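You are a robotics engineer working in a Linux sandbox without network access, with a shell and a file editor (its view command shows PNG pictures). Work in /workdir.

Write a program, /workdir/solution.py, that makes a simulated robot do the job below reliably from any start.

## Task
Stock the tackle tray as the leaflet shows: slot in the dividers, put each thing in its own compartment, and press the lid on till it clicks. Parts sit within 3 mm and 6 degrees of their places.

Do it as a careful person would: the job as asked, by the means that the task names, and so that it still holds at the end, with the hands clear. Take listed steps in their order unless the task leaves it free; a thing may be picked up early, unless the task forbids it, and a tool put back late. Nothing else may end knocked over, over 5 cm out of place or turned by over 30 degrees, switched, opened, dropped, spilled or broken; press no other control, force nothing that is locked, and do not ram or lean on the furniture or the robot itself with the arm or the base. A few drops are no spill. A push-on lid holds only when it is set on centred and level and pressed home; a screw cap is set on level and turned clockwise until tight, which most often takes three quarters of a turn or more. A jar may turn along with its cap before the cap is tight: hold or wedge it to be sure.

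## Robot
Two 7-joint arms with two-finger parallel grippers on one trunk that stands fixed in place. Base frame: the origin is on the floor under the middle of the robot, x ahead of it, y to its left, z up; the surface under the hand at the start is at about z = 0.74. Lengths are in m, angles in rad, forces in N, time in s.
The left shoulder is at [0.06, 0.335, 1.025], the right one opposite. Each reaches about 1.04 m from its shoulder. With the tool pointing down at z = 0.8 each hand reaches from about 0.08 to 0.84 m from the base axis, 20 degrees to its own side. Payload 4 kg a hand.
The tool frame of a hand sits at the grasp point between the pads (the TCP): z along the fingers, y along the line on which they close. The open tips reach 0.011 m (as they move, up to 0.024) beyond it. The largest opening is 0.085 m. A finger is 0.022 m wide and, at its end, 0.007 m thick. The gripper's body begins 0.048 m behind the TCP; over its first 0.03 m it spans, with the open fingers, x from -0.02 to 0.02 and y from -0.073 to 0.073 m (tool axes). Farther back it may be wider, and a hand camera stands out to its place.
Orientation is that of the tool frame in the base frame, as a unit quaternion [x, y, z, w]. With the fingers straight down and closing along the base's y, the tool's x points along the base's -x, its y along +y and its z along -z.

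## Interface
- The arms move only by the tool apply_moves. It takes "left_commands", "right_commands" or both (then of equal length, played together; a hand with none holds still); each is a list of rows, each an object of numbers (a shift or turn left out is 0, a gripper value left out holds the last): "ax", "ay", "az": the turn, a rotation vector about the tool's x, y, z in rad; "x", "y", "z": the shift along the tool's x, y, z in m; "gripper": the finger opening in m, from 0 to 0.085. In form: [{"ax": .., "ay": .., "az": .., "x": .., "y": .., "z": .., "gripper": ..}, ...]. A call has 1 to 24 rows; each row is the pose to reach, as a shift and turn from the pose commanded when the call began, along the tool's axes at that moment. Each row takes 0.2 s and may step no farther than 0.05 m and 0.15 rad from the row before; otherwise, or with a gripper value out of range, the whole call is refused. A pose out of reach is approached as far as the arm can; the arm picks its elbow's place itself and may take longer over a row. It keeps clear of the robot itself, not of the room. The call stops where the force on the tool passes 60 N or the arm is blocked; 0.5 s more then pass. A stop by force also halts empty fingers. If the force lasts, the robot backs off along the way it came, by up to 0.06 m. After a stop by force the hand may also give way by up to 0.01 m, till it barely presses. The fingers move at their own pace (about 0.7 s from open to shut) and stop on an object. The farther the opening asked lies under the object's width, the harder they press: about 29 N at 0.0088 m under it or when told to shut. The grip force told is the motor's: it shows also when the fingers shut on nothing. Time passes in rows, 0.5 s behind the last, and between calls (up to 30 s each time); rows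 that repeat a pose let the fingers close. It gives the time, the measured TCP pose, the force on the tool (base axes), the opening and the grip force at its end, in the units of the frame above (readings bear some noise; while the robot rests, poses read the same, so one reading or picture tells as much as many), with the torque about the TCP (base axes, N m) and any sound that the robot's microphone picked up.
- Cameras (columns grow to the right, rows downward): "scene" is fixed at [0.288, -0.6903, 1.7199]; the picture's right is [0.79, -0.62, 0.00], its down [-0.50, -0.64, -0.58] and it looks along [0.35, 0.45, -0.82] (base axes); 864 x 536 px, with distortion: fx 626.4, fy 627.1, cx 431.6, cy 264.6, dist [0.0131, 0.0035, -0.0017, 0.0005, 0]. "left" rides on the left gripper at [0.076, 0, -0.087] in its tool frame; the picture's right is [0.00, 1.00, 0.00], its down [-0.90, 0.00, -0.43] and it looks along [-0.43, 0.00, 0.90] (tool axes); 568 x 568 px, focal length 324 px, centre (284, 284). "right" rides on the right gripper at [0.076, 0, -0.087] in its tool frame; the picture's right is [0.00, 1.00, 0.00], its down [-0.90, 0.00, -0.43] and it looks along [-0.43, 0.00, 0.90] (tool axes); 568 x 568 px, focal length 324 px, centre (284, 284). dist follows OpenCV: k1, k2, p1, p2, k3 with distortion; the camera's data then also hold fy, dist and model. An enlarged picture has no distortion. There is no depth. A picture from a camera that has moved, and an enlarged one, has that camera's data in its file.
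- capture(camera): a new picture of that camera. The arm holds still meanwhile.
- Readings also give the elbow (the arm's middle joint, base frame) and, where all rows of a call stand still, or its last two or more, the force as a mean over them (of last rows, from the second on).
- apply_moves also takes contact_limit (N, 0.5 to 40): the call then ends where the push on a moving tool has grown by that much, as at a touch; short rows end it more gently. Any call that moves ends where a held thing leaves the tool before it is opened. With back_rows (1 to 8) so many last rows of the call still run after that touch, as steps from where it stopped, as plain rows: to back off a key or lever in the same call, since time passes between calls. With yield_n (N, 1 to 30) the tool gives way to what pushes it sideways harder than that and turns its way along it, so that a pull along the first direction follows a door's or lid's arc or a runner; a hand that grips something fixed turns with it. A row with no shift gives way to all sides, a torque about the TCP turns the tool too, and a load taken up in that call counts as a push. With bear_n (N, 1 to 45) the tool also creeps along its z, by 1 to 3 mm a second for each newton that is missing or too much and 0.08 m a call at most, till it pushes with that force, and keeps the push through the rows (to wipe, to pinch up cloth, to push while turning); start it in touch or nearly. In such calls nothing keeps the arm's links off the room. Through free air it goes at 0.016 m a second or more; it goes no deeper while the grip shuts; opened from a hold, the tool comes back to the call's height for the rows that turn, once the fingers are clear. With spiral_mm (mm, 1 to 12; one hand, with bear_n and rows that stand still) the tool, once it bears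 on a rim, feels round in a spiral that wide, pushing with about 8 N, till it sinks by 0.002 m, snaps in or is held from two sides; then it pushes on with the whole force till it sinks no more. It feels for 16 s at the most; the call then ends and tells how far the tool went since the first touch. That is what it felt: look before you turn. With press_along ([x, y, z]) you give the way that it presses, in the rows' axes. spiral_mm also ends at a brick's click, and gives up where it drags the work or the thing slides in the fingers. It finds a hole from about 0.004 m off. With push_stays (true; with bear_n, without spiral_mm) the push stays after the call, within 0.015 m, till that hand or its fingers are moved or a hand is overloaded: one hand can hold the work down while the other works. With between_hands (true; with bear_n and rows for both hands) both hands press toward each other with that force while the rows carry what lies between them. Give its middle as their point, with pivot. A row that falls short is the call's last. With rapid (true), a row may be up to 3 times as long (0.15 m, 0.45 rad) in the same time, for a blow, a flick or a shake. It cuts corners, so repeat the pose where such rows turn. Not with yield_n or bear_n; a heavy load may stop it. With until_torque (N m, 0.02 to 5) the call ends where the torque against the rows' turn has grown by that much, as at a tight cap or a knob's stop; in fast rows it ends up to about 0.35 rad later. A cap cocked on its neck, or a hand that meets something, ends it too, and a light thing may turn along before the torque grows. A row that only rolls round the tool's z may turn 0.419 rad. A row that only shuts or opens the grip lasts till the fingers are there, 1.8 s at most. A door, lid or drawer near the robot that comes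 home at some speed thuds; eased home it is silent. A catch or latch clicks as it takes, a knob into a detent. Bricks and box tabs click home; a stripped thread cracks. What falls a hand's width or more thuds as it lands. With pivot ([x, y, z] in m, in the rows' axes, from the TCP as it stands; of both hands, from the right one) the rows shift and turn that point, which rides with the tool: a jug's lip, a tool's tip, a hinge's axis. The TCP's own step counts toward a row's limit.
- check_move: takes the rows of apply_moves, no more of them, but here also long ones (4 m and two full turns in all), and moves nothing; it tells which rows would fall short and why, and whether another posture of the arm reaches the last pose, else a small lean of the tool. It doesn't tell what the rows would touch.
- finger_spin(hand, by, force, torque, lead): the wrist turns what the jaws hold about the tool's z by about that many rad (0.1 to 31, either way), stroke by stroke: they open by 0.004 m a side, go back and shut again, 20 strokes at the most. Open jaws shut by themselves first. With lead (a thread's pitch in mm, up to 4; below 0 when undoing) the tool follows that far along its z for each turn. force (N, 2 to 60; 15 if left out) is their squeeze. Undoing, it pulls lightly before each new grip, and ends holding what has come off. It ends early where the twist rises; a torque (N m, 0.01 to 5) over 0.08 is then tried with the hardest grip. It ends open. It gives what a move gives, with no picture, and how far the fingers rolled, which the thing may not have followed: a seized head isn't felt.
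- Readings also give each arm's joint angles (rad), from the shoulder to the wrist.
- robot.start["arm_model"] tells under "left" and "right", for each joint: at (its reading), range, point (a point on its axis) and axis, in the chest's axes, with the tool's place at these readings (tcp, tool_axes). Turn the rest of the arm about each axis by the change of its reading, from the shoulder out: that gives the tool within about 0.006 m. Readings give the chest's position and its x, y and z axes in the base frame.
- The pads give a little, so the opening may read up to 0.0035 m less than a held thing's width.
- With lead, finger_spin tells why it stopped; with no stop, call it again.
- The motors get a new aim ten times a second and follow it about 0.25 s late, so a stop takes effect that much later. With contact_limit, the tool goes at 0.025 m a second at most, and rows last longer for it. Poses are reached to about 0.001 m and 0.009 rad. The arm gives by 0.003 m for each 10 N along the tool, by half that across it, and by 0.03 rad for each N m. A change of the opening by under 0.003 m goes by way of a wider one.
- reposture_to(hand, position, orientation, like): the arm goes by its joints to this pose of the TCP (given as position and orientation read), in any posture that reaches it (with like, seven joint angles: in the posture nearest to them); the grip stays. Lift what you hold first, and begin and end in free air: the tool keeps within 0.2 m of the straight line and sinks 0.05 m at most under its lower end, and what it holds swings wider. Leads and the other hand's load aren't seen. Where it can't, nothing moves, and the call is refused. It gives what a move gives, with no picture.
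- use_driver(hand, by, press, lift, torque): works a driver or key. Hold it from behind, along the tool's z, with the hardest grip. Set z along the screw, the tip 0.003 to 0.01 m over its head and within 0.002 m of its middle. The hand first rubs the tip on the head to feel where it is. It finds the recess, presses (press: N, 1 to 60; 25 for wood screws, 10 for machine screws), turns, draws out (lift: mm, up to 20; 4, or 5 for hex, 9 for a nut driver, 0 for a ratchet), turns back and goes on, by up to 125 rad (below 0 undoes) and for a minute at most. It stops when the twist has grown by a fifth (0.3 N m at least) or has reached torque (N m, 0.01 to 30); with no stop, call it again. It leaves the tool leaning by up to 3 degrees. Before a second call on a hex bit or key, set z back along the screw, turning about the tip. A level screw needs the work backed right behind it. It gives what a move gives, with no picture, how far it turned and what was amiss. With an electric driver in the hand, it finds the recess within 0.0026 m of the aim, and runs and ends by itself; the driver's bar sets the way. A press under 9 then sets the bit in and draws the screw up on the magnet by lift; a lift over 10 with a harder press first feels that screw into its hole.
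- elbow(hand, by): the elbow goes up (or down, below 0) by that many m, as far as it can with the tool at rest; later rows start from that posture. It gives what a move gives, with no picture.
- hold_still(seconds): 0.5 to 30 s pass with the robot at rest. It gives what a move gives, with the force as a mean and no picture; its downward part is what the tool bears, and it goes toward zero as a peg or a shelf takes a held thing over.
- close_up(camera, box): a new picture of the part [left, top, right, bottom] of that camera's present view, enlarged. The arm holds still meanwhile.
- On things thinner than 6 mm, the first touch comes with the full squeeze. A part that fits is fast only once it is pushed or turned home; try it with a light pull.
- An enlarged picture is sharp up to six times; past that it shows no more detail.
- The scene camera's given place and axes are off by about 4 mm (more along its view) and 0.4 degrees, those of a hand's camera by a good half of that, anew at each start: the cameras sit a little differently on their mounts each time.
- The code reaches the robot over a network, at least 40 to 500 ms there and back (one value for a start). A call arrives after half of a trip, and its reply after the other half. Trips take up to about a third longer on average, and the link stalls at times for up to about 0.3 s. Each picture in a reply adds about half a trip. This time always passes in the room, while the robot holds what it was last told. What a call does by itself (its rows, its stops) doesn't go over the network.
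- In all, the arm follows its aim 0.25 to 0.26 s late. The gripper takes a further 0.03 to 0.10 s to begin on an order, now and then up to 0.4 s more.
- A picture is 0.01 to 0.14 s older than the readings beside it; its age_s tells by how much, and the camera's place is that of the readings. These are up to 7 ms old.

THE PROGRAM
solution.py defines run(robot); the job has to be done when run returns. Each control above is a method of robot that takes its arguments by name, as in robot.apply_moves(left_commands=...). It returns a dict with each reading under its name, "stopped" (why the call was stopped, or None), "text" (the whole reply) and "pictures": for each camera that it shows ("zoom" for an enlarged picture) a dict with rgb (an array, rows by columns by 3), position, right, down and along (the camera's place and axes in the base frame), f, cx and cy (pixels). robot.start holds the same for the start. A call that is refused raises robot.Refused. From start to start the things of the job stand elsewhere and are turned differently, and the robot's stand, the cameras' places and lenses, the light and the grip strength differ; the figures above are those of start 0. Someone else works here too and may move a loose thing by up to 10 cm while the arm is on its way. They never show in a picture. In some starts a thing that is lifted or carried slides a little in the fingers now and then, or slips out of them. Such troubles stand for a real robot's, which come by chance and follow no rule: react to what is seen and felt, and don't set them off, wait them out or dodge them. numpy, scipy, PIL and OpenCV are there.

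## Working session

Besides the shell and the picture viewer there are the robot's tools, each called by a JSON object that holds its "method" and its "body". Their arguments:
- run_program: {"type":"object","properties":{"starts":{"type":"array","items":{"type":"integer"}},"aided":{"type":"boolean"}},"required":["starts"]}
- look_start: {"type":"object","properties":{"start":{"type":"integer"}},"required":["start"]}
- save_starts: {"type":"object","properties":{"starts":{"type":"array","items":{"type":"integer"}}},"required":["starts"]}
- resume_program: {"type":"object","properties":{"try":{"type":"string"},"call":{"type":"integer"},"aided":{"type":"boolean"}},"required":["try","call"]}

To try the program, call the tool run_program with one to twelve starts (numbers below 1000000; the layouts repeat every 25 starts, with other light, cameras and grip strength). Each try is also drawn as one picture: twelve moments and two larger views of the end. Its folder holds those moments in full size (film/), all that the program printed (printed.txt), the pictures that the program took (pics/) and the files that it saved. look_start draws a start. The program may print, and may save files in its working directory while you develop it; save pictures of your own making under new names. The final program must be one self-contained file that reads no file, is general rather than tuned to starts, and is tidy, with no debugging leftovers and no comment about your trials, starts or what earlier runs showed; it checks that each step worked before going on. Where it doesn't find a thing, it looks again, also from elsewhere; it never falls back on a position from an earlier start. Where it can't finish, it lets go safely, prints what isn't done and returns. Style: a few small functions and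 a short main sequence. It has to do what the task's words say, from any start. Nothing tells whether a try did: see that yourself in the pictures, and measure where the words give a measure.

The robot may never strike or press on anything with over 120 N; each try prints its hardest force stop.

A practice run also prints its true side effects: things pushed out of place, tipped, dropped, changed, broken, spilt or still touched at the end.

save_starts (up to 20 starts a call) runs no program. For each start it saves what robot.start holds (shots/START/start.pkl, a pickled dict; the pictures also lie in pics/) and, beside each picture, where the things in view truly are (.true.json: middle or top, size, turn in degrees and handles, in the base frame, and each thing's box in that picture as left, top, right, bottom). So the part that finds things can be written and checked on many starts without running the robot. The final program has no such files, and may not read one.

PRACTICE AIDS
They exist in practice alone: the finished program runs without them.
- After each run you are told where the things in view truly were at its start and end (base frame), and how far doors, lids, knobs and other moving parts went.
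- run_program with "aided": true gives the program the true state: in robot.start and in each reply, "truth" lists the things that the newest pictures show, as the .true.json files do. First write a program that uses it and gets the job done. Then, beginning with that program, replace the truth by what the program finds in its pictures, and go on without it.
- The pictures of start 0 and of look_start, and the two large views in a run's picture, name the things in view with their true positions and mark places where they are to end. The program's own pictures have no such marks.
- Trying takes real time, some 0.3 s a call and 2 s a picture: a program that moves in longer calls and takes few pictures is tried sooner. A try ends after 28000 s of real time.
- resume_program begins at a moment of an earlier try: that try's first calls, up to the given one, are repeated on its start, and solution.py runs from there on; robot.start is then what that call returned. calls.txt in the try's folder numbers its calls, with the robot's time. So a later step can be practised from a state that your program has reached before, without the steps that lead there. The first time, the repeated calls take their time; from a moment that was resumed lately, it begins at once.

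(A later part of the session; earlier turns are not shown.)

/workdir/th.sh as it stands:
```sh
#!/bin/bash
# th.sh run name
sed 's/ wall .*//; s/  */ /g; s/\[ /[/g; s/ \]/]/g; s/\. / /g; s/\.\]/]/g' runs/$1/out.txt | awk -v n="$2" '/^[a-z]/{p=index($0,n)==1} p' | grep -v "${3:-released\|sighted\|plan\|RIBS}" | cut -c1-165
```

```bash
cd /workdir && for r in 01[0-9] 020 021 024 025 034 035 ; do python hist.py $r 2>/dev/null | grep slipped | sed 's/\[[lr][-0-9]* g[0-9]* [^]]*\]/M/g' | cut -c1-200; done; cat src/a_base.py | sed -n 1,330p
```

```text
76 second sinker : t110 t110 M t1 M !slipped_out t127?202 SEEK t0 M L t1 e0.4/0.7 t0 e0.4/0.3
77 split shot pot : t81 M !slipped_out t0 M L t0 e5.6/0.1 DRAG t0 e3.8/0.1 DRAG t0 e0.6/0.4 t0 e1.0/0.4
77 second sinker : t0 M !slipped_out t0?148 SEEK t0 t0 t0 DRAG t0 DRAG t1 M t2 M L t0 e1.0/0.2 t1 e1.0/0.9
77 yellow crankbait : t11 M !slipped_out t92?201 SEEK t170 t169 t156 M t176 M t0 M L t0 e1.1/0.4 t0 e1.3/0.0
79 split shot pot : t0 M !slipped_out t92?90 SEEK t1 M L t0 e0.9/0.3 t1 e1.0/1.2
79 second sinker : t1 M t0 M !slipped_out t0?109 SEEK t1 M L t0 e1.0/0.1 t0 e1.9/0.4
86 pink minnow : t1 M !proper_hold !slipped_out t0 t2 M !slipped_out t1 M !proper_hold !slipped_out t20 M !proper_hold !slipped_out t20 M t2 M L t2 e1.0/2.0 t2 e1.0/2.1
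87 green crankbait : t3 M !proper_hold !slipped_out t2 t2 M !proper_hold !slipped_out t1 M t0 M L t0 e0.8/1.1 t0 e1.4/1.2
91 green crankbait : t3 t2 M !slipped_out t98?239 SEEK t168 t167 M !slipped_out t101 M !has_moved
91 blue minnow : t1 M t3 M !slipped_out t90?219 SEEK SEEK t138 t118
97 yellow crankbait : t2 M !slipped_out t66?161 SEEK t167 t168 t168 M t3 M L t0 e1.1/0.6 t0 e1.1/0.2 t0 e1.0/0.3
104 blue minnow : t160 M !slipped_out t111 M !the_mat t116 M t52 M t0 M L t2 e1.0/2.2
160 green crankbait : t2 M !slipped_out t2 M Lx L t0 e3.9/0.3 DRAG t0 e0.1/0.8 t0 e0.1/1.9
166 second bobber : t69 M !slipped_out t162?101 SEEK SEEK t166?114 SEEK SEEK t162?127 SEEK SEEK t177?140 SEEK SEEK t164?153 SEEK SEEK t164?166 SEEK SEEK t105?179 SEEK SEEK t168?192 SEEK
23 first sinker : t2 M !slipped_out t34?96 SEEK t108 t109 M t1 M L t1 e0.8/0.6 t1 e0.7/1.4
23 second bobber : t0 M !slipped_out t3 t0 M L t2 e0.3/2.1 t1 e0.5/1.3
"""Stock the tackle tray as the leaflet shows: dividers, then tackle, then the lid."""
import itertools
from contextlib import suppress
from dataclasses import dataclass, replace

import cv2
import numpy as np
from scipy import ndimage
from scipy.optimize import least_squares
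from scipy.spatial import ConvexHull
from scipy.spatial.transform import Rotation

# The robot (lengths in m, angles in rad).
SHOULDER = {"left": np.array([0.06, 0.335, 1.025]), "right": np.array([0.06, -0.335, 1.025])}
WRIST = 0.31                      # from the TCP back to the wrist
STRETCH = (0.30, 0.715)           # comfortable distances from shoulder to wrist
FULL_STRETCH = 0.724
POSTURE = [-0.58, 0.36, 0.0, 1.65, 0.0, 1.15, 0.0]      # joint angles of a parked arm
CAMERA = np.array([0.076, 0.0, -0.087])
CAMERA_TILT, FOCAL, SIDE = 0.445, 323.8, 568

# Heights of the table, the mat on it and the tray on that.
TABLE = 0.74
MAT = TABLE + 0.010
FLOOR = MAT + 0.004
RIM = MAT + 0.040
TRAVEL = RIM + 0.07

TOLERANCE = np.array([0.003, np.radians(6)])
X, Y, Z = np.eye(3)


class Trouble(Exception):
    """A step did not go as planned."""


class Slip(Trouble):
    """What a hand held has left it."""


class Short(Trouble):
    """An arm could not reach the pose asked of it."""


# ---------------------------------------------------------------- geometry

def unit(v):
    return v / np.maximum(np.linalg.norm(v, axis=-1, keepdims=True), 1e-12)


def wrap(angle):
    return (angle + np.pi) % (2 * np.pi) - np.pi


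def bearing(v):
    return np.arctan2(v[..., 1], v[..., 0])


def turn(vector):
    return Rotation.from_rotvec(vector).as_matrix()


def turn_of(matrix):
    return Rotation.from_matrix(matrix[:3, :3]).as_rotvec()


def swing(a, b):
    """The shortest turn that takes direction a to b, as a rotation vector."""
    axis = np.cross(a, b)
    return unit(axis) * np.arctan2(np.linalg.norm(axis), a @ b)


def frame(position=(0, 0, 0), axes=np.eye(3)):
    """A pose as a 4 x 4 matrix, or a stack of them."""
    pose = np.tile(np.eye(4), np.broadcast_shapes(np.shape(position)[:-1], np.shape(axes)[:-2]) + (1, 1))
    pose[..., :3, :3], pose[..., :3, 3] = axes, position
    return pose


def shifted(pose, by):
    return frame(by) @ pose


def nudged(pose, step):
    """The pose shifted by step[:3] and turned by step[3:], along its own axes."""
    return pose @ frame(step[:3], turn(step[3:]))


def spun(pose, angle):
    """The pose, or poses, turned on the spot about the vertical."""
    return frame(pose[..., :3, 3], turn(angle * Z) @ pose[..., :3, :3])


def cocked(pose, corner, shift, tilt):
    """The pose tipped about one of its corners and shifted, along its own axes."""
    return pose @ frame(np.add(corner, shift), turn(tilt)) @ frame(np.negative(corner))


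def between(a, b):
    """The step that nudges pose a to pose b."""
    relative = np.linalg.inv(a) @ b
    return np.r_[relative[:3, 3], turn_of(relative)]


def apart(a, b):
    """Distance and angle between two poses."""
    return np.linalg.norm(between(a, b).reshape(2, 3), axis=1)


def placed(pose, points):
    return np.asarray(points) @ pose[:3, :3].T + pose[:3, 3]


def attitude(heading, lean=(0, 0, 0)):
    """Tool axes: fingers down and camera toward heading, then all tipped by lean."""
    return turn(lean) @ turn(heading * Z) @ np.diag([1.0, -1.0, -1.0])


def box(low, high):
    return np.array(list(itertools.product(*zip(low, high))), float)


def tip_length(gap):
    """How far the finger tips reach beyond the TCP; they swing on an arc."""
    return np.sqrt(0.057 ** 2 - (gap / 2 - 0.005) ** 2) - 0.0326


def pinch(point, axes, gap):
    """The tool pose that has the middle of the finger tips at the point."""
    return frame(point - tip_length(gap) * axes[..., 2], axes)


def low_corner(axes):
    """From the middle of a finger's tip to its lowest point."""
    return -0.011 * np.clip(8 * axes[..., 2:, 0], -1, 1) * axes[..., 0]


def hand_boxes(gap):
    """Boxes round a hand, in its tool frame: pads, their backs and the links, in pairs; then body and camera."""
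    inner, tip = gap / 2, tip_length(gap)
    finger = [box((-0.011, inner, tip - 0.038), (0.011, inner + 0.007, tip)),
              box((-0.007, inner, tip - 0.038), (0.007, inner + 0.014, tip - 0.007)),
              np.r_[box((-0.014, inner, tip - 0.038), (0.014, inner + 0.024, 0))[::2],
                    box((-0.02, inner, -0.048), (0.02, 0.06 + 0.3 * inner, 0))[::2]]]
    return [part * [1, side, 1] for part in finger for side in (1, -1)] + [
        box((-0.038, -0.065, -0.16), (0.038, 0.065, -0.048)), box((-0.06, -0.03, -0.125), (0.1, 0.03, -0.075))]


# ---------------------------------------------------------------- pictures

class View:
    """A hand camera's picture, with the camera's mounting error and colour cast taken out."""

    def __init__(self, picture, arm):
        axes = np.array([picture["right"], picture["down"], picture["along"]]).T
        self.given = frame(picture["position"], turn(turn_of(axes)))
        self.pose = nudged(self.given, arm.mount)
        self.rgb = picture["rgb"].astype(np.float32) / arm.cast
        self.grey = self.rgb.mean(2)
        self.focal = picture["f"]
        self.centre = np.array([picture["cx"], picture["cy"]]) - 0.5
        self.free = np.ones(self.rgb.shape[:2], np.uint8)
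        self.free[max(0, int(self.centre[1] + 0.6 * self.focal)):] = 0
        self.hide(placed(arm.pose, hand_boxes(arm.gap)[:6]))
        self.hide(placed(arm.other.pose, hand_boxes(arm.other.gap)))
        self.free = cv2.erode(self.free, np.ones((int(self.focal / 80) + 3,) * 2), borderValue=0)

    def hide(self, boxes):
        for corners in boxes:
            if placed(np.linalg.inv(self.pose), corners)[:, 2].min() > 0.02:
                cv2.fillConvexPoly(self.free, cv2.convexHull(self.project(corners).astype(np.int32)), 0)

    def project(self, points, camera=None):
        camera = self.pose if camera is None else camera
        local = (points - camera[:3, 3]) @ camera[:3, :3]
        return local[..., :2] / np.maximum(local[..., 2:], 1e-3) * self.focal + self.centre

    def shows(self, points):
        """Which points lie in the picture and not behind a hand."""
        return sample(self.free, self.project(points)) > 0

    def colours(self, points):
        return sample(self.rgb, self.project(points))


def sample(image, pixels):
    sheet = np.clip(pixels, -9, 9999).astype(np.float32).reshape(len(pixels), -1, 2)
    values = cv2.remap(image, sheet, None, cv2.INTER_LINEAR, borderMode=cv2.BORDER_REPLICATE)
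    return values.reshape(pixels.shape[:-1] + image.shape[2:])


class Grid:
    """A level patch of the bench, cut into square cells."""

    def __init__(self, middle, half, cell=0.001):
        self.cell, self.corner = cell, np.asarray(middle[:2]) - half
        self.shape = tuple(np.round(2 * np.broadcast_to(half, 2) / cell).astype(int))

    def points(self, z, cells=None):
        cells = np.moveaxis(np.indices(self.shape), 0, -1) if cells is None else np.asarray(cells)
        return np.concatenate([self.corner + cells * self.cell, np.full(cells.shape[:-1] + (1,), z)], -1)

    def cells(self, points):
        cells = np.round((points[..., :2] - self.corner) / self.cell).astype(np.int32)
        return np.clip(cells, 0, np.array(self.shape, np.int32) - 1)

    def read(self, image, points):
        return image[tuple(np.moveaxis(self.cells(points), -1, 0))]

    def fill(self, image, corners, value):
        return cv2.fillConvexPoly(image, cv2.convexHull(self.cells(corners)[:, ::-1].copy()), float(value))

    def picture(self, view, z):
        """The view as seen from straight above, true for height z, and where it is valid."""
        points = self.points(z)
        return view.colours(points), view.shows(points)


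def find_blobs(view, mask, z, least):
    """Patches of a mask, of that area at least, as if they lay at height z: (pose, length)."""
    grid = Grid(view.pose[:3, 3], 0.35)
    points = grid.points(z)
    flat = (sample(mask, view.project(points)) > 0.5) & view.shows(points)
    blobs = []
    for contour in cv2.findContours(flat.T.astype(np.uint8), cv2.RETR_EXTERNAL, cv2.CHAIN_APPROX_SIMPLE)[0]:
        if cv2.contourArea(contour) * grid.cell ** 2 > least:
            middle, sides, angle = cv2.minAreaRect(contour)
            pose = frame(grid.points(z, middle), turn(np.radians(angle + 90 * (sides[1] > sides[0])) * Z))
            blobs.append((pose, (max(sides) + 1) * grid.cell))
    return blobs


def find_pattern(grid, response, z, points, yaws):
    """The level pose at which the pattern of points best matches a response map, and how well."""
    half = np.linalg.norm(points[:, :2], axis=1).max() + 0.01
    patch, best = Grid((0, 0), half, grid.cell), (-1.0, None)
    response = np.pad(cv2.GaussianBlur(response.astype(np.float32), (0, 0), 1), patch.shape[0] // 2)
    for yaw in yaws:
        pattern = np.zeros(patch.shape, np.float32)
        pattern[tuple(patch.cells(points @ turn(yaw * Z).T).T)] = 1
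        match = cv2.matchTemplate(response, pattern / pattern.sum(), cv2.TM_CCORR)
        if match.max() > best[0]:
            best = match.max(), frame(grid.points(z, np.unravel_index(match.argmax(), match.shape)), turn(yaw * Z))
    return best[::-1]


def find_edges(view, image, points, inward, reach):
    """Search across an outline for its edges; inward holds its normals in the picture.

    A grey image has to grow brighter inward; in a colour image any change counts.
    Gives the edges' pixels and strengths."""
    scale = view.focal / np.linalg.norm(points.mean(0) - view.pose[:3, 3])
    span = max(2.0, reach * scale) + 1
    steps = np.arange(-span, span, 0.5)
    lines = view.project(points)[:, None] + inward[:, None] * steps[:, None]
    along = inward[:, None, ::-1] * [-1, 1]
    profile = np.mean([sample(image, lines + k * along) for k in (-2, -1, 0, 1, 2)], axis=0)
    slope = 2 * ndimage.gaussian_filter1d(profile, 1.5, axis=1, order=1, mode="nearest")
    slope = slope if slope.ndim == 2 else np.linalg.norm(slope, axis=2)
    peak = 1 + (slope * (1 - 0.6 * (steps / span) ** 2))[:, 1:-1].argmax(1)
    before, top, after = (slope[np.arange(len(peak)), peak + k] for k in (-1, 0, 1))
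    offset = steps[peak] + 0.5 * np.clip(0.5 * (before - after) / np.minimum(before - 2 * top + after, -1e-9), -1, 1)
    return view.project(points) + inward * offset[:, None], top * view.shows(points)


def along_lines(lines, spacing):
    """Points along lines given as (start, end), and the lines' directions there."""
    rows = []
    for start, end in np.array(lines, float):
        count = max(2, round(np.linalg.norm(end - start) / spacing))
        rows += [(point, unit(end - start)) for point in np.linspace(start, end, count)]
    return np.moveaxis(np.array(rows), 1, 0)


def match_strips(view, image, pose, strips, width, reach, least):
    """Pair the middles of level, bright strips with the picture: (view, points, pixels, normals)."""
    points, along = strips
    aside = np.cross(Z, along) * width / 2
    here = view.project(placed(pose, points))
    normal = unit(view.project(placed(pose, points + 1e-3 * along)) - here)[:, ::-1] * [1, -1]
    (one, rise), (other, fall) = (find_edges(view, image, placed(pose, points - k * aside), k * normal, reach) for k in (1, -1))
    expected = ((view.project(placed(pose, points + 2 * aside)) - here) * normal).sum(1)
    good = (np.minimum(rise, fall) > least) & (abs(((other - one) * normal).sum(1) - expected) < 1.5 + 0.3 * expected)
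    return view, points[good], (one + other)[good] / 2, normal[good]


def outline(view, pose, shape, count=100):
    """Points evenly round a convex shape's silhouette, and the inward normals in the picture."""
    pixels = view.project(placed(pose, shape))
    hull = cv2.convexHull(pixels.astype(np.float32), returnPoints=False)[:, 0]
    hull = np.r_[hull, hull[0]]
    sides = np.diff(pixels[hull], axis=0)
    run = np.r_[0, np.cumsum(np.linalg.norm(sides, axis=1))]
    at = (np.arange(count) + 0.5) / count * run[-1]
    points = np.stack([np.interp(at, run, shape[hull, k]) for k in range(3)], 1)
    return points, unit(sides[np.searchsorted(run, at) - 1])[:, ::-1] * [-1, 1]


def match_outline(view, image, pose, shape, reach, least):
    points, normal = outline(view, pose, shape)
    pixels, strength = find_edges(view, image, placed(pose, points), normal, reach)
    return view, points[strength > least], pixels[strength > least], normal[strength > least]


def misfit(matches, pose, mount=None):
    """How far, in mm, each matched point lies from its edge."""
    parts = []
    for view, points, pixels, normal in matches:
        camera = view.pose if mount is None else nudged(view.given, mount)
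        points = placed(pose, points)
        size = 1000 * np.linalg.norm(points - view.pose[:3, 3], axis=1) / view.focal
        parts.append(((view.project(points, camera) - pixels) * normal).sum(1) * size)
    return np.concatenate(parts)


def solve(errors, leeway, reach):
    """Robust least squares for a step whose entries are expected to be of about the size leeway."""
    leeway, scale = np.asarray(leeway, float), 250 * reach

    def softened(x):
        e = errors(x * leeway) / scale
        return np.r_[np.sign(e) * np.sqrt(np.log1p(e * e)), x]

    return least_squares(softened, np.zeros(len(leeway)), method="lm", max_nfev=12 * len(leeway), xtol=1e-4).x * leeway


def fit_pose(match, views, pose, leeway, reaches):
    """Draw a pose onto the edges that match() finds; gives it and the number of points that fit."""
    for reach in reaches:
        matches = [match(view, pose, reach) for view in views]
```

```bash
cd /workdir && sed -n 330,540p src/a_base.py; cat src/b_tray.py | sed -n 1,161p
```

```text
        matches = [match(view, pose, reach) for view in views]
        pose = nudged(pose, solve(lambda step: misfit(matches, nudged(pose, step)), leeway, reach))
    return pose, (abs(misfit(matches, pose)) < 0.6).sum() / len(views)


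# ---------------------------------------------------------------- arms

class Arm:
    def __init__(self, robot, side):
        self.robot, self.side, self.shoulder, self.other = robot, side, SHOULDER[side], None
        self.mount, self.cast = np.zeros(6), np.ones(3, np.float32)
        self.read(robot.start)
        self.aim = self.pose
        self.taken_at = self.opening = None       # the tool's pose and opening as it took what it holds

    def read(self, reply):
        self.reply = reply
        self.pose = frame(reply[self.side + "_position"], Rotation.from_quat(reply[self.side + "_orientation"]).as_matrix())
        self.gap = reply[self.side + "_finger_gap"]
        self.force = np.array(reply[self.side + "_contact_force"])

    def wrist(self, pose):
        """The wrist's place, from the shoulder."""
        return pose[..., :3, 3] - WRIST * pose[..., :3, 2] - self.shoulder

    def roll(self, pose):
        """About how far the wrist is rolled: the tool's heading, counted from straight out."""
        heading = np.arctan2(pose[..., 1, 0] + pose[..., 0, 1], pose[..., 0, 0] - pose[..., 1, 1])
        return wrap(heading - bearing(self.wrist(pose)))

    def angles(self, pose, roll=0.0):
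        """Heading and lean of a tool pose, the heading unwound so that the wrist is rolled by about roll."""
        return np.r_[bearing(self.wrist(pose)) + roll + wrap(self.roll(pose) - roll), swing(-Z, pose[:3, 2])]

    def stretch(self, pose):
        return np.linalg.norm(self.wrist(pose), axis=-1)

    def reaches(self, pose, most=STRETCH[1]):
        return (STRETCH[0] < self.stretch(pose)) & (self.stretch(pose) < most) & (abs(self.roll(pose)) < 2.6)

    def serves(self, pose):
        """Whether the arm reaches the pose and the way down to it, at full stretch if need be."""
        return self.reaches(pose, FULL_STRETCH) & self.reaches(shifted(pose, 0.06 * Z), FULL_STRETCH)

    def eased(self, pose):
        """The pose, leaning outward as far as reach demands."""
        leans = np.outer(np.arange(0, 1, 0.02), unit(np.cross(pose[:3, 3] - self.shoulder, Z)))
        poses = frame(pose[:3, 3], turn(leans) @ pose[:3, :3])
        return poses[(self.stretch(poses) < STRETCH[1]).argmax()]

    def path(self, goals, pace):
        """Poses, a row apart, that lead through the goals without winding the wrist past its stop."""
        roll = self.reply[self.side + "_joint angles"][6] * (0.5 if self.side == "right" else -0.5)
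        here, poses = np.r_[self.aim[:3, 3], self.angles(self.aim, roll)], []
        for goal in goals:
            there = np.r_[goal[:3, 3], self.angles(goal)]
            way = there - here
            rows = int(max(np.linalg.norm(way[:3]) / pace, (abs(way[3]) + np.linalg.norm(way[4:])) / min(0.145, 25 * pace))) + 1
            poses += [frame(s[:3], attitude(s[3], s[4:])) for s in np.linspace(here, there, rows + 1)[1:]]
            here = there
        return poses

    def play(self, poses, gap=None, **options):
        """Send poses as rows; tells whether they all ran without a stop."""
        for first in range(0, len(poses), 24):
            part = poses[first:first + 24]
            rows = [dict(zip(("x", "y", "z", "ax", "ay", "az"), between(self.aim, pose).tolist())) for pose in part]
            if gap is not None:
                rows[0]["gripper"] = float(gap)
            self.read(self.robot.apply_moves(**{self.side + "_commands": rows}, **options))
            if "out of reach" in self.reply["text"] and (apart(self.pose, part[-1]) > (0.003, 0.02)).any() and not self.reply["stopped"]:
                self.aim = self.pose
                print('  short',extra(self),self.reply[self.side + "_joint angles"])
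                raise Short(f"the {self.side} arm fell short")
            if self.reply["stopped"]:
                self.aim = self.pose
                if "left the tool" in self.reply["stopped"] and self.taken_at is not None:
                    self.taken_at = None
                    raise Slip("what was held slipped out")
                return False
            self.aim = part[-1]
        return True

    def move(self, *goals, gap=None, pace=0.04, rest=1):
        while not self.play(self.path(goals, pace) + [goals[-1]] * rest, gap):
            if "left the tool" not in self.reply["stopped"]:       # which is also said of a thing that was only touched
                raise Trouble(self.reply["stopped"])

    def feel(self, *goals, limit=4.0, pace=0.005):
        """Move gently until something is touched; tells whether the last goal was reached."""
        return self.play(self.path(goals, pace), contact_limit=limit)

    def lower(self, goal, beyond):
        """Go down by touch to the goal or a little beyond, checking an early touch; gives the height left."""
        for limit in (2.5, 3, 3.5):
            if self.feel(shifted(goal, -beyond * Z), limit=limit, pace=0.003) or (self.pose - goal)[2, 3] < 0.001:
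                break
        return (self.pose - goal)[2, 3]

    def travel(self, goal, gap=None):
        """Rise, cross above everything on the bench and come to the goal."""
        if (apart(self.aim, goal) < 1e-4).all():
            return
        over = [self.eased(shifted(pose, (TRAVEL - pose[2, 3]) * Z)) for pose in (self.aim, goal) if pose[2, 3] < TRAVEL]
        if self.aim[2, 3] < TRAVEL - 0.01 and gap is not None:
            self.move(over.pop(0), rest=0)
        self.move(*over, goal, gap=gap)

    def home_in(self, goal, within=0.0006):
        """Work off the little that friction leaves between the tool and its goal."""
        for _ in range(4):
            self.aim = self.pose
            if np.linalg.norm((self.pose - goal)[:2, 3]) < within:
                return
            self.move(goal, pace=0.005)

    def slide(self, goal):
        """Bear down on what the tool touches, and move level to the goal."""
        for _ in range(4):
            path = self.path([shifted(goal, (self.aim - goal)[2, 3] * Z)], 0.002)
            self.play(([self.aim] * 6 + path + path[-1:] * 2)[:24], bear_n=3.0, press_along=(-self.aim[2, :3]).tolist())
            self.aim = self.pose
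            print('  slid',(self.pose-goal)[:3,3]*1e3,self.force,extra(self))
            if np.linalg.norm((self.pose - goal)[:2, 3]) < 0.0006:
                return

    def grip(self, gap):
        self.play([self.aim] * 2, gap)

    def take(self, goal, width, flat=False):
        """Go the last of the way by touch and shut the fingers on something of that width."""
        if not (self.feel(goal, limit=2, pace=0.001) if flat else self.feel(goal)):
            print('  touched',(self.pose-goal)[:3,3]*1e3,self.force,self.gap)
            if apart(self.pose, goal)[0] > 0.006:
                raise Trouble("the fingers met something")
            swing_out = tip_length(width) - tip_length(self.gap)       # the tips need this room as they shut
            self.move(nudged(self.aim, [0, 0, min(0, 0.0007 - swing_out), 0, 0, 0]))
        self.opening, least = self.gap, width - 0.003 if flat else 0.6 * width
        self.grip(least - 0.008 if flat else 0)
        self.aim = self.taken_at = self.pose
        if flat: print('  shut',(self.pose-goal)[:3,3]*1e3,self.force,self.gap)
        if not least < self.gap < width + 0.004:
            self.release(self.opening)
            raise Trouble("the fingers took no proper hold")

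    def release(self, gap):
        """Open the fingers that far and draw them back."""
        self.grip(gap)
        print('  released',gap,self.gap)
        self.taken_at = None
        back = nudged(self.aim, [0, 0, -0.015, 0, 0, 0])
        self.move(back, shifted(back, 0.025 * Z), pace=0.006, rest=0)

    def put_back(self):
        """Set down whatever is still held where it was taken."""
        if self.taken_at is not None and self.gap > 0.001:
            if apart(self.pose, self.taken_at)[0] > 0.003:
                self.travel(shifted(self.taken_at, 0.03 * Z))
                self.feel(self.taken_at)
            self.release(self.opening)
        self.taken_at = None

    def flipped(self):
        """Whether the shoulder or the wrist is in its other posture, in which the arm cannot move freely."""
        angles = self.reply[self.side + "_joint angles"]
        return (abs(angles[0]) > 1 and angles[1] < 0) or abs(angles[4]) > 1.9 or angles[5] < 0

    def park(self):
        spot = self.shoulder * [0, 1.7, 0] + [0.42, 0, 0.98]
        axes = attitude(bearing(spot - self.shoulder))
        with suppress(Short):
            self.travel(frame(spot, axes))
        if self.flipped() or apart(self.pose, frame(spot, axes))[1] > 0.05:
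            print('  REPOSTURE',self.side,self.reply[self.side + "_joint angles"])
            self.read(self.robot.reposture_to(hand=self.side, position=spot.tolist(), like=POSTURE,
                                              orientation=Rotation.from_matrix(axes).as_quat().tolist()))
            self.aim = self.pose

    def snap(self, point=None, size=None):
        """A picture from where the hand is; enlarged to a field of that size round the point, if given."""
        if point is None:
            return View(self.robot.capture(camera=self.side)["pictures"][self.side], self)
        local = turn(CAMERA_TILT * Y) @ (placed(np.linalg.inv(self.pose), point) - CAMERA)
        half = int(np.clip(FOCAL * size / 2 * np.linalg.norm(local) / local[2] ** 2, 48, SIDE / 2))
        column, row = np.clip(SIDE / 2 + FOCAL * np.array([local[1], -local[0]]) / local[2], half, SIDE - half).astype(int).tolist()
        reply = self.robot.close_up(camera=self.side, box=[column - half, row - half, column + half, row + half])
        return View(reply["pictures"]["zoom"], self)

    def face(self, point, distance, twist=0.0, slant=0.0):
        """Point the camera at the point, slanting that much from the vertical along the heading.

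        The heading is twist from straight out. Where reach demands it, the hand leans."""
        if self.flipped():
            self.park()
        out = unit((point - self.shoulder) * [1, 1, 0])
        for lean in sorted(np.arange(-1.2, 0.6, 0.04), key=abs):
            axes = turn(lean * np.cross(Z, out)) @ attitude(bearing(out) + twist) @ turn((CAMERA_TILT + slant) * Y)
            sight = axes @ turn(-CAMERA_TILT * Y) @ Z
            near = point - axes @ CAMERA
            pose = frame(near - sight * max(distance, (near[2] - TRAVEL) / sight[2]), axes)
            if self.reaches(pose):
                return self.travel(pose, gap=0.085)
        raise Trouble(f"the {self.side} arm cannot look there")


# ---------------------------------------------------------------- the tray
# Its frame lies in the middle of its rim: x across the lanes, away from the robot; y along them.

TRAY_HALF = np.array([0.0925, 0.1375])
TRAY_RIM = box((*-TRAY_HALF, 0), (*TRAY_HALF, 0))
WALL, LANE, SLOT = 0.0025, 0.06083, 0.045
WALLS_X, ENDS_Y = LANE * np.array([-1.5, -0.5, 0.5, 1.5]), (TRAY_HALF[1] - WALL / 2) * np.array([-1, 1])
WALL_TOPS = along_lines([[(x, (k + 0.2) * SLOT, 0), (x, (k + 0.8) * SLOT, 0)] for x in WALLS_X for k in range(-3, 3)]
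                        + [[(x - 0.024, y, 0), (x + 0.024, y, 0)] for x in (-LANE, 0, LANE) for y in ENDS_Y], 0.004)
RIB_TOPS = along_lines([[(x + side * 0.0255, y, -0.001), (x + side * 0.028, y, -0.001)] for x in (-LANE, 0, LANE)
                        for side in (-1, 1) for y in np.add.outer(SLOT * np.arange(-2, 3), [-0.0032, 0.0032]).flat], 1)
RIBS = np.array([box((x + side * 0.0246, y - 0.004, 0), (x + side * LANE / 2, y + 0.004, 0))
                 for x in (-LANE, 0, LANE) for side in (-1, 1) for y in SLOT * np.arange(-2, 3)])
LEVEL = np.array([0.01, 0.01, 0, 0, 0, 0.05])


def match_ribs(view, pose, reach):
    return match_strips(view, view.grey, pose, RIB_TOPS, 0.0013, reach, 4)


def match_tray(view, pose, reach):
    walls = match_strips(view, view.grey, pose, WALL_TOPS, WALL, reach, 4)
    if reach > 0.0025:
        return walls
    return view, *(np.concatenate(pair) for pair in zip(walls[1:], match_ribs(view, pose, reach)[1:]))


def spot_tray(view):
    """Roughly where the tray is: its wall tops make a ladder of thin white lines."""
    grid = Grid(view.pose[:3, 3], 0.4, 0.002)
    image, valid = grid.picture(view, RIM)
    thin = cv2.morphologyEx(image.min(2), cv2.MORPH_TOPHAT, np.ones((5, 5)))
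    pose, score = find_pattern(grid, np.minimum(thin / 50, 1) * valid, RIM, WALL_TOPS[0], np.radians(np.arange(-45, 46, 1.5)))
    return pose if score > 0.2 else None


def find_tray(arm):
    for spot in ((0.66, -0.2), (0.66, -0.4), (0.66, 0.0), (0.5, -0.2)):
        arm.face(np.array([*spot, RIM]), 0.36, slant=-0.25)
        view = arm.snap()
        tray = spot_tray(view)
        if tray is not None:
            return tray
    raise Trouble("the tray was not found")


def calibrate(arm, views, tray, leeway):
    """Find the camera's mounting error and colour cast, and the tray, from views of the tray."""
    loose = [0.01] * 3 + [0.02] * 3
    poses = [fit_pose(match_tray, [view], tray, loose, (0.008, 0.004, 0.002))[0] for view in views]
    matches = [match_tray(view, pose, 0.001) for view, pose in zip(views, poses)]
    for reach in (0.01, 0.003, 0.001):
        step = solve(lambda s: misfit(matches, nudged(tray, s[:6]), arm.mount + s[6:]), [*leeway, *loose], reach)
        tray, arm.mount = nudged(tray, step[:6]), arm.mount + step[6:]
    errors = abs(misfit(matches, tray, arm.mount))
    print('  calibrated',len(errors),np.median(errors),show(tray),clock())
    if len(errors) < 150 or np.median(errors) > 0.4:
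        raise Trouble(f"the {arm.side} camera's views of the tray disagree")
    white = np.median(views[-1].colours(placed(tray, Grid((0, 0.07), 0.05, 0.004).points(0))), axis=(0, 1))
    arm.cast = arm.cast * white / white.mean()
    return tray


def circle_tray(arm, tray):
    views = []
    for twist, slant, y in ((1.4, -0.3, 0.07), (0, -0.3, -0.07), (0, 0.2, 0.07), (-1.4, -0.3, 0.07)):
        point = placed(tray, (-0.02, y, 0))
        arm.face(point, 0.2, twist, slant)
        views.append(arm.snap(point, 0.2))
    return views


class Bench:
    """The two arms and what is known of the tray."""

    def __init__(self, robot):
        self.left, self.right = Arm(robot, "left"), Arm(robot, "right")
        self.left.other, self.right.other = self.right, self.left
        self.tray, self.rack, self.upset, self.mishaps = None, [], False, 0

    def calibrate(self):
        self.withdraw()
        tray = find_tray(self.right)
        self.tray = calibrate(self.right, circle_tray(self.right, tray), tray, LEVEL)
        self.right.park()
        calibrate(self.left, circle_tray(self.left, self.tray), self.tray, LEVEL)

    def watch(self, arm):
        """Hold the arm's camera on the tray from its own side, out of the other arm's way."""
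        side = np.sign(arm.shoulder[1])
        point = np.round(self.tray[:3, 3] + 0.06 * side * Y, 2)
        arm.face(point, 0.42, side * np.pi / 2 - bearing(point - arm.shoulder), -0.95)

    def make_way(self, arm, point):
        """Take the other arm out of the way of work at the point."""
        if np.sign(arm.other.shoulder[1]) * (point[1] - self.tray[1, 3]) > TRAY_HALF[1]:
            arm.other.park()
        else:
            self.watch(arm.other)

    def arm_for(self, point):
        """The arm nearer to the point, with the other out of its way."""
        arm = self.left if point[1] > 0.14 or np.linalg.norm((point - self.right.shoulder)[:2]) > 0.8 else self.right
        self.make_way(arm, point)
        return arm

    def refit_tray(self, *views):
        """The tray's pose near the known one. Its ribs show whether it is right along the lanes, too."""
        fits = []
        for shift in sorted(0.003 * np.arange(-3, 4), key=abs):
            tray, _ = fit_pose(match_tray, views, self.tray @ frame(shift * Y), LEVEL, (0.006, 0.002, 0.001))
            ribs = misfit([match_ribs(view, tray, 0.001) for view in views], tray)
            share = (abs(ribs) < 0.6).sum() / max(8, sum(view.shows(placed(tray, RIB_TOPS[0])).sum() for view in views))
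            if share > 0.75:
                return tray
            fits.append((share, tray))
        share, tray = max(fits, key=lambda fit: fit[0])
        print('  RIBS',[v.n for v in views],[round(float(f[0]),2) for f in fits])
        if share < 0.45:
            raise Trouble("the tray is not where it was")
        return tray

    def two_views(self, arm, point, size):
        """Enlarged views of a point over the tray from both hands, made to agree on where the tray is."""
        self.watch(arm.other)
        self.tray = self.refit_tray(arm.snap())
        views = [arm.snap(point, size), arm.other.snap(point, max(size, 0.15))]
        views[1].pose = self.tray @ np.linalg.inv(self.refit_tray(views[1])) @ views[1].pose
        return views

    def recover(self):
        """After a mishap: empty the hands and look where the tray is."""
        self.withdraw()
        if self.tray is not None:
            self.tray = find_tray(self.right)
            self.right.face(self.tray[:3, 3], 0.25, slant=-0.2)
            self.tray = self.refit_tray(self.right.snap())

    def attempt(self, step, *arguments, tries=4):
        """Do a step, recovering and trying again if it fails; tells whether it worked."""
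        for _ in range(tries):
            try:
                if self.upset:
                    self.recover()
                step(*arguments)
                self.upset = False
                return True
            except (Trouble, self.left.robot.Refused) as trouble:
                print(f"Trouble: {trouble}.",'at',self.left.pose[:3,3]*1e3,self.right.pose[:3,3]*1e3,'t',max(self.left.reply['t'],self.right.reply['t']))
                self.upset, self.mishaps = True, self.mishaps + 1
        return False

    def withdraw(self):
        for arm in (self.left, self.right):
            arm.put_back()
            arm.park()

    def in_tray(self, pose, margin=0.0):
        return (abs(between(self.tray, pose)[:2]) < TRAY_HALF + margin).all()
```

```bash
cd /workdir && cat src/h_main.py src/dbg.py src/x_full.py off.py t22.py t29.py vw.py tidy.py; ./th.sh 046_start248 "second sinker" "released\|RIBS" | head -30
```

```text
# ---------------------------------------------------------------- the job

def do_job(bench):
    """Work through the leaflet's steps; gives what is left undone."""
    if not bench.attempt(bench.calibrate):
        return "the dividers, the tackle and the lid"
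    tackle = Tackle(bench)
    for count in range(len(SLOTS)):
        if not bench.attempt(slot_divider, tackle, count, tries=8):
            return f"{len(SLOTS) - count} of the dividers, the tackle and the lid"
    stock(tackle)
    if missing := [thing.name for thing in tackle.things if not thing.done]:
        return f"the {', the '.join(missing)} and the lid"
    undone = [f"the exact placing of the {thing.name}" for thing in tackle.things if (thing.error > TOLERANCE).any()]
    return " and ".join(undone + ["the lid"] * (not bench.attempt(close_lid, bench)))


def run(robot):
    bench = Bench(robot)
    undone = do_job(bench)
    bench.attempt(bench.withdraw)
    print(f"Not done: {undone}." if undone else "The tray is stocked and its lid has clicked on.")
# ---- debug
import pickle, time
LOG=[]
def keep(tag,v,**k):
    d=dict(v.__dict__);d['rgb']=d['grey']=None;d['free']=cv2.imencode('.png',v.free)[1];d['raw']=cv2.imencode('.png',v.raw)[1];LOG.append((tag,d,k))
_vi=View.__init__
def _init(self,picture,arm):
    _vi(self,picture,arm);self.raw=picture['rgb'];self.tool=arm.pose;self.gap=arm.gap;self.other=(arm.other.pose,arm.other.gap);self.cast=arm.cast.copy();self.side=arm.side;self.n=len(LOG);self.t=arm.reply['t'];keep('v',self)
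View.__init__=_init
np.set_printoptions(suppress=True,linewidth=200,precision=2)
def show(p): return f"{np.round(p[:3,3]*1e3,1)} {np.round(np.degrees(turn_of(p)),2)}"
def extra(arm): return [l[:150] for l in arm.reply['text'].split('\n') if not l.startswith(('left_','right_','t:','chest')) and 'joints allow' not in l and 'as was asked' not in l]
import builtins
_out=open('out.txt','w')
COUNT=[0]
class Abort(Exception): pass
def print(*a):
    builtins.print(*a,file=_out,flush=True)
    if str(a[0]).startswith(('Trouble','  leaflet')):
        COUNT[0]+=1
        if COUNT[0]>LIMITS[0]: raise Abort()
LIMITS=[12,3000,4200]
T0=time.time();SPENT={}
def clock(): return f"wall {time.time()-T0:.0f} cpu {time.process_time():.0f} "+' '.join(f'{k[:5]} {n}/{s:.0f}' for k,(n,s) in SPENT.items())
class Timed:
    def __init__(s,robot): s.robot=robot;s.start=robot.start;s.Refused=robot.Refused
    def __getattr__(s,k):
        def f(**kw):
            t=time.time();r=getattr(s.robot,k)(**kw);n,x=SPENT.get(k,(0,0));SPENT[k]=(n+1,x+time.time()-t)
            if 'heard' in r['text']: print('  HEARD',[l for l in r['text'].split('\n') if 'heard' in l],r.get('t'))
            if r.get('t',0)>LIMITS[1] or time.time()-T0>LIMITS[2]: raise Abort()
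            return r
        return f
NOTES=[]
def note(tag,name,views,pose): NOTES.append((tag,name,[v.n for v in views],pose))
def tilt(p): return np.degrees(np.arccos(np.clip(p[2,2],-1,1)))
def att(p): return f"{np.round(p[:3,3]*1e3)} {np.round(Rotation.from_matrix(p[:3,:3]@attitude(0)).as_euler('ZXY',degrees=True))}"
_run=run
def run(robot):
  try: _run(Timed(robot))
  except Abort: print('ABORT')
  except Exception:
    import traceback;print(traceback.format_exc())
  finally: print('END',clock());pickle.dump((LOG,NOTES),open('log.pkl','wb'))
import glob,sys,os
def load_src(*names):
    return ''.join(open(f'/workdir/src/{n}.py').read() for n in names)
exec(''.join(open(f).read() for f in sorted(glob.glob('/workdir/src/[a-h]_*.py'))))
import pickle,time
from mont import mont
np.set_printoptions(suppress=True,linewidth=200,precision=2)
def show(p): return f"{np.round(p[:3,3]*1e3,1)} {np.round(np.degrees(turn_of(p)),1)}"
def load(run):
    LOG,M=pickle.load(open(f'{run}/log.pkl','rb'));V=[]
    for tag,d,k in LOG:
        v=View.__new__(View);v.__dict__.update(d);v.raw=cv2.imdecode(d['raw'],1);v.rgb=v.raw.astype(np.float32)/d['cast'];V.append(v)
        if 'free' not in d:
            v.free=np.ones(v.rgb.shape[:2],np.uint8);v.free[max(0,int(v.centre[1]+.6*v.focal)):]=0;v.hide(placed(v.tool,hand_boxes(v.gap)[:6]));v.free=cv2.erode(v.free,np.ones((int(v.focal/80)+3,)*2),borderValue=0)
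        else: v.free=cv2.imdecode(d['free'],0)
    return V,M
def u8(a): return np.ascontiguousarray(np.clip(a,0,255).astype(np.uint8))
def gam(v): return u8(255*(np.clip(v.rgb,0,255)/255)**.7)
def dots(im,px,c=(0,255,255),r=1):
    for p in px: cv2.circle(im,tuple(np.round(np.clip(p,-99,9999)*16).astype(int).tolist()),int(r*16),c,-1,cv2.LINE_AA,4)
def cont(im,m,c=(0,255,255)): cv2.drawContours(im,cv2.findContours((m>0).astype(np.uint8),cv2.RETR_LIST,1)[0],-1,c,1)
def small(im,n=400): return cv2.resize(im,(n,n*im.shape[0]//im.shape[1]),interpolation=cv2.INTER_AREA)
def kind(name):
    sh={'minnow':MINNOW,'crankbait':CRANKBAIT,'bobber':BOBBER,'sinker':SINKER}[name.split()[1]]
    return sh,{'round':'red','bell':'lead'}.get(name.split()[0],name.split()[0])
def draw(v,sh,p,n=200,zoom=True):
    im=gam(v);dots(im,v.project(placed(p,outline(v,p,sh.hull,60 if v.focal>400 else 16)[0])),r=v.focal/1000)
    for paint,S,w in sh.patches:
        if w>1.5 and v.focal>400:
            vis=(S[:,3:]@p[:3,:3].T)@(v.pose[:3,3]-p[:3,3])>0;dots(im,v.project(placed(p,S[vis,:3]))[::2],(255,0,255),1)
    if zoom:
        h=int((np.ptp(sh.hull,axis=0).max()/2+.012)*v.focal/np.linalg.norm(v.pose[:3,3]-p[:3,3]))
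        im=cv2.getRectSubPix(im,(2*h,2*h),tuple(np.clip(v.project(p[:3,3]),0,567).tolist()))
    return small(im,n)
def tilt(p): return np.degrees(np.arccos(np.clip(p[2,2],-1,1)))
TH={t.name:t for t in leaflet()+[Thing('fallen divider',PLATE,'orange',0,(0,0))]}
def note(*a):pass
def att(p): return f"{np.round(p[:3,3]*1e3)} {np.round(Rotation.from_matrix(p[:3,:3]@attitude(0)).as_euler('ZXY',degrees=True))}"
class Lazy:
    def __init__(s,run):
        run=glob.glob(f'/workdir/runs/{run}*')[0] if '/' not in run else run
        s.LOG,s.N=pickle.load(open(f'{run}/log.pkl','rb'))
    def __getitem__(s,k):
        d=s.LOG[k][1];v=View.__new__(View);v.__dict__.update(d);v.raw=cv2.imdecode(d['raw'],1);v.rgb=v.raw.astype(np.float32)/d['cast'];v.free=cv2.imdecode(d['free'],0);v.grey=v.rgb.mean(2);return v
    def note(s,k): return next((n for n in s.N if k in n[2]),None)
from t11 import *
import off,io,contextlib
def tackle_of(run):
    b,views,V=bench_of(run);T=Tackle(b)
    with contextlib.redirect_stdout(io.StringIO()): T.map_ground(views)
    for th in T.things: th.pose=next((n[3] for n in V.N if n[0]=='inspect' and n[1]==th.name),None)
    T.clutter[morph(T.heights(T.things), cv2.MORPH_DILATE, 25) > 0] = 0
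    return b,T
def pl(T,th):
    with contextlib.redirect_stdout(io.StringIO()): m=plan(T,th)
    return ' '.join(f"{m.arm.side} {m.cost:.1f} {m.gap:.3f} {att(m.pick)} {att(m.put)} {m.arm.stretch(m.pick):.3f} {m.arm.stretch(m.put):.3f}".replace('.]',']').replace('. ',' ').split()) if m else None
if __name__=='__main__':
    b,T=tackle_of('019_start51');th=T.things[4];p=th.pose.copy()
    print('mat',[f(T.grid.points(0)[abs(T.ground-MAT)<1e-4],0)-b.t0[:3,3] for f in (np.min,np.max)])
    for dx in (0,-.005,-.01,-.02):
        th.pose=shifted(p,dx*X);print(dx,pl(T,th))
    th.pose=p
    for k in (0,1):
      for ty in (-.13,-.18,-.28):
        th=T.things[k];b.tray=frame((.74,ty,RIM))
        for o in T.things: o.pose=b.tray@o.place
        th.pose=frame((.6,.12,MAT+.0082),turn(-1.57*Z));print(k,ty,pl(T,th))
from t22 import *
import off
off.press_and_draw=lambda arm,pose,gap,strokes:print(att(pose),gap,[(np.round(w*1e3,1),round(a,2)) for w,a in strokes])
b,T=tackle_of('036_start214');b.arm_for=lambda p:b.right
t=T.things[2];t.pose=frame((.674,-.1335,.7628),turn(np.radians(96)*Z))
shunt(b,t,t);drag(T,t,t);t.botched=(frame(axes=attitude(0)),);t.pose[0,3]=.685;print(plan(T,t))
# usage: vw.py size cols run k k k [run k k]   (k with 'f' suffix = full frame)
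from off import *
n,cols=int(sys.argv[1]),int(sys.argv[2]);ims=[];lab=[]
for a in sys.argv[3:]:
    if '_' in a: V=Lazy(a);continue
    k=int(a.rstrip('f'));N=V.note(k);lab.append(a)
    ims.append(draw(V[k],TH[N[1]].shape,N[3],n,zoom='f' not in a) if N else small(gam(V[k]),n))
mont(ims,cols,'view/a.jpg',lab)
import glob,re,sys
s=''.join(open(f).read().rstrip('\n')+'\n\n\n' for f in sorted(glob.glob('/workdir/src/[a-h]_*.py'))).rstrip('\n')+'\n'
s=''.join(l for l in s.splitlines(True) if not re.match(r"\s*(if [^:]*: )?print\('",l))
s=re.sub(r'print\(f"Trouble: \{trouble\}\.",.*','print(f"Trouble: {trouble}.")',s)
s=s.replace("    cost, gap, pose = min(ways","    _, gap, pose = min(ways")
open(sys.argv[1],'w').write(s)
second sinker 40 0 t 388
 inspect right [64, 65] [390.1 5 750] [-89.28 -72.03 77.03] tilt 102 moved [1.53 -2.8 -7.2] [1 0.87 0.78 0.92]
 plan [('l', inf), ('l', inf), ('l', 10.8), ('r', inf), ('r', inf), ('r', 10.8)] spot [0.49 0.11 0.75] 1.1
 move left 10.8 0.034 pick [379 4 765] [4 0 -52] put [473 99 772] [-150 0 52]
 track [66] [0.43 0.17 1.19 0.23 0.86 0.12] [0.69 0.88]
 took 20.0 [-0.28 0.1 1.67 1.94 -5.74 1.26] [0.1 0.2 0.4]
 staged [-0.39 1.82 1.74] [0.4 0.3 0.8] 20.0
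second sinker 40 1 t 472
 inspect right [67, 68] [486 107.2 761.2] [-0.28 1.52 124.44] tilt 1 moved [-0.51 -1.94 -5.24] [0.89 0.84 0.85 0.8]
 plan [('l', 0.5), ('l', 0.0), ('l', 6.4), ('r', 0.0), ('r', 0.5), ('r', 6.4)] spot [0.49 0.11 0.75] 1.1
 move right 0.0 0.034 pick [486 107 776] [74 0 0] put [576 -100 779] [-91 -0 -1]
 track [69] [0.43 0.15 0.11 -0.54 -0.13 -0.13] [0.7 0.89]
 took 20.1 [-0.66 -0.49 0.4 -4.01 1.97 5.68] [-0.8 0.8 -0.1]
 DROP [17.63 -1.59 8]
Trouble: let fall at [419.1 568.1 981] [595.1 -99.4 838.6] t 516.5
second sinker 40 2 t 516
 inspect right [72, 73] [598.4 -96.3 762.5] [96.95 7.56 -9.6] tilt 97 moved [3.34 4.08 2.52] [0.43 0.67 0.32 0.63]
 leaflet 0.16900000000000004 0.21300000000000002 [74]
 leaflet 0.16900000000000004 0.21200000000000002 [75, 76, 77, 78, 79, 80, 81, 82, 83, 84]
 sighted second sinker 0.58 [375.9 114.2 750.9] [-130.19 5.74 -19.18]
second sinker 40 3 t 586
 inspect right [85, 86] [360.9 117.7 749.6] [-0.17 -0.11 29.37] tilt 0 moved [-15.05 3.53 -1.24] [-0.2 0.37 -0.2 0.24]
 leaflet 0.16900000000000004 0.21200000000000002 [87]
 leaflet 0.17000000000000004 0.21100000000000002 [88, 89, 90, 91, 92, 93, 94, 95, 96, 97]
 sighted second sinker 0.53 [380.7 230.9 760] [77.67 29.22 21.32]
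second sinker 40 4 t 675
 inspect left [98, 99] [369.1 218.8 749.1] [-0.14 -0.23 -122.58] tilt 0 moved [-11.53 -12.08 -10.88] [-0.27 0.32 -0.29 0.35]
 leaflet 0.17000000000000004 0.21100000000000002 [100]
 leaflet 0.17100000000000004 0.21100000000000002 [101, 102, 103, 104, 105, 106, 107, 108, 109, 110]
 sighted second sinker 0.55 [379.1 -160.3 756.1] [26.9 93.19 134.02]
```

```bash
cd /workdir && for a in "228 first" "231 first" "242 first" "230 second"; do set -- $a; echo == $1; ./th.sh 046_start$1 "$2 sinker" "released\|RIBS\|slid\|plan\|track" | grep -A100 DROP | grep "inspect\|leaflet\|sighted" | head -$([ $1 = 230 ] && echo 9 || echo 4); done; echo 240; ./th.sh 046_start240 "split" "released\|RIBS\|slid\|plan\|track" | grep -A100 DROP | head -9;  echo 226; ./th.sh 046_start226 "blue" "released\|RIBS\|slid\|plan\|track" | head -12; ls runs/046_start228 runs/046_start228/film
```

```text
== 228
 inspect right [113, 114] [594.3 -96.7 766.4] [27.04 -37.61 -131.46] tilt 36 moved [6.77 -3.57 6.36] [0.77 0.65 0.8 0.54]
 leaflet 0.16500000000000004 0.24000000000000002 [115]
 leaflet 0.16500000000000004 0.23900000000000002 [116, 117, 118, 119, 120, 121, 122, 123, 124, 125]
 sighted first sinker 0.51 [377 -141.3 754.6] [130.63 10.15 -14.66]
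== 231
 inspect right [100, 101] [577.6 -261.6 765.6] [10.15 14.21 159.15] tilt 12 moved [19.97 -7.8 5.59] [0.12 0.61 -0.05 0.73]
 leaflet 0.16300000000000003 0.21599999999999997 [102]
 leaflet 0.16500000000000004 0.21499999999999997 [103, 104, 105, 106, 107, 108, 109, 110, 111, 112]
 sighted first sinker 0.46 [385.1 128.9 763.6] [-11.26 96.16 -121.21]
== 242
 inspect right [68, 69] [550.7 -203.7 766.2] [35.37 -79.11 103.91] tilt 73 moved [-2.3 -7.37 6.22] [0 0.65 0.03 0.49]
 leaflet 0.17200000000000004 0.20600000000000004 [70]
 leaflet 0.17300000000000004 0.20500000000000004 [71, 72, 73, 74, 75, 76, 77, 78, 79, 80]
 sighted first sinker 0.57 [722.7 -237.2 753.9] [-33.96 42.76 126.65]
== 230
 inspect right [137, 138] [613.7 -96 765.1] [0.12 -0.52 68.06] tilt 0 moved [5.41 -2.04 5.06] [0.43 0.75 0.55 0.75]
 inspect right [139, 140] [612.5 -96.5 765] [-0.14 0.14 35.12] tilt 0 moved [-1.16 -0.52 -0.06] [0.37 0.67 0.59 0.76]
 inspect right [141, 142] [610.7 -100.2 764.5] [0.05 0.27 -134.27] tilt 0 moved [-1.8 -3.65 -0.48] [0.31 0.62 0.59 0.74]
 inspect right [143, 144] [611 -102.9 764.8] [-0.01 0.04 61.14] tilt 0 moved [0.29 -2.67 0.26] [0.32 0.65 0.58 0.75]
 inspect right [145, 146] [610.4 -106.1 764.7] [0.04 -0.03 60.49] tilt 0 moved [-0.61 -3.27 -0.12] [0.31 0.64 0.57 0.72]
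 inspect right [147, 148] [599.9 -115.7 767.2] [45.59 40.72 136.42] tilt 46 moved [-10.54 -9.56 2.57] [0.67 0.63 0.67 0.5]
 leaflet 0.16100000000000003 0.20299999999999996 [149]
 leaflet 0.16300000000000003 0.20199999999999996 [150, 151, 152, 153, 154, 155, 156, 157, 158, 159]
 sighted second sinker 0.55 [427.3 357.3 751.7] [-95.71 17.43 -21.01]
240
 DROP [11.02 5.72 8]
Trouble: let fall at [630.6 13.7 994.9] [583.5 -345.4 848.3] t 370.7
split shot pot 40 1 t 371
 inspect right [68, 69] [588.2 -346.4 764] [0.07 -0.14 112.52] tilt 0 moved [4.65 -7.3 4.01] [0.4 0.63 0.43 0.5]
 leaflet 0.14800000000000002 0.21400000000000002 [70]
 leaflet 0.14800000000000002 0.21300000000000002 [71, 72, 73, 74, 75, 76, 77, 78, 79, 80]
 sighted split shot pot 0.56 [536 -266.2 758.3] [-15.63 62.81 -117.01]
split shot pot 40 2 t 442
 inspect right [81, 82] [534.2 -275.6 760.1] [-0.07 -0.11 146.53] tilt 0 moved [-1.72 -9.42 1.83] [0.14 0.49 0.09 0.44]
226
blue minnow 40 0 t 850
 inspect left [106, 107] [852.5 139.3 758] [0.58 -3.82 -86.34] tilt 4 moved [1.25 -4.76 5.4] [0.9 1.02 1.03 1]
 move left 12.3 0.027 pick [848 137 781] [-86 17 -6] put [596 53 782] [75 14 0]
 took 16.7 [0.07 -0.89 -0.42 5.62 -0.87 -3.88] [-0.2 -0.1 0.9]
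Trouble: what was held slipped out at [829.6 129.3 858.1] [705.7 -476.5 985.2] t 877.1
blue minnow 40 1 t 877
 inspect left [111, 112] [872.9 119.1 793.9] [49.27 31.75 -22.15] tilt 58 moved [37.49 -12.88 33.95] [0.37 0.77 -0.12 0.33]
 leaflet 0.16800000000000004 0.19999999999999998 [113]
 leaflet 0.16800000000000004 0.19999999999999998 [114, 115, 116, 117, 118, 119, 120, 121, 122, 123]
blue minnow 40 2 t 958
 leaflet 0.16800000000000004 0.19899999999999998 [124, 125, 126, 127, 128, 129, 130, 131, 132, 133]
blue minnow 40 3 t 1007
runs/046_start228:
calls.txt
film
film.png
log.pkl
out.txt
pics
printed.txt
solution.py

runs/046_start228/film:
00_0s.png
01_62s.png
02_114s.png
03_161s.png
04_253s.png
05_416s.png
06_640s.png
07_832s.png
08_1026s.png
09_1205s.png
10_1492s.png
11_1778s.png
```

```bash
cd /workdir && python vw.py 320 5 046_start228 113f 114f 115 046_start231 100f 102 046_start242 68f 69f 70 046_start248 72f 73f 74 046_start230 145f 146f 147f 149 046_start240 68f 70 046_start226 111f 112f 113
```

```text
(no output)
```

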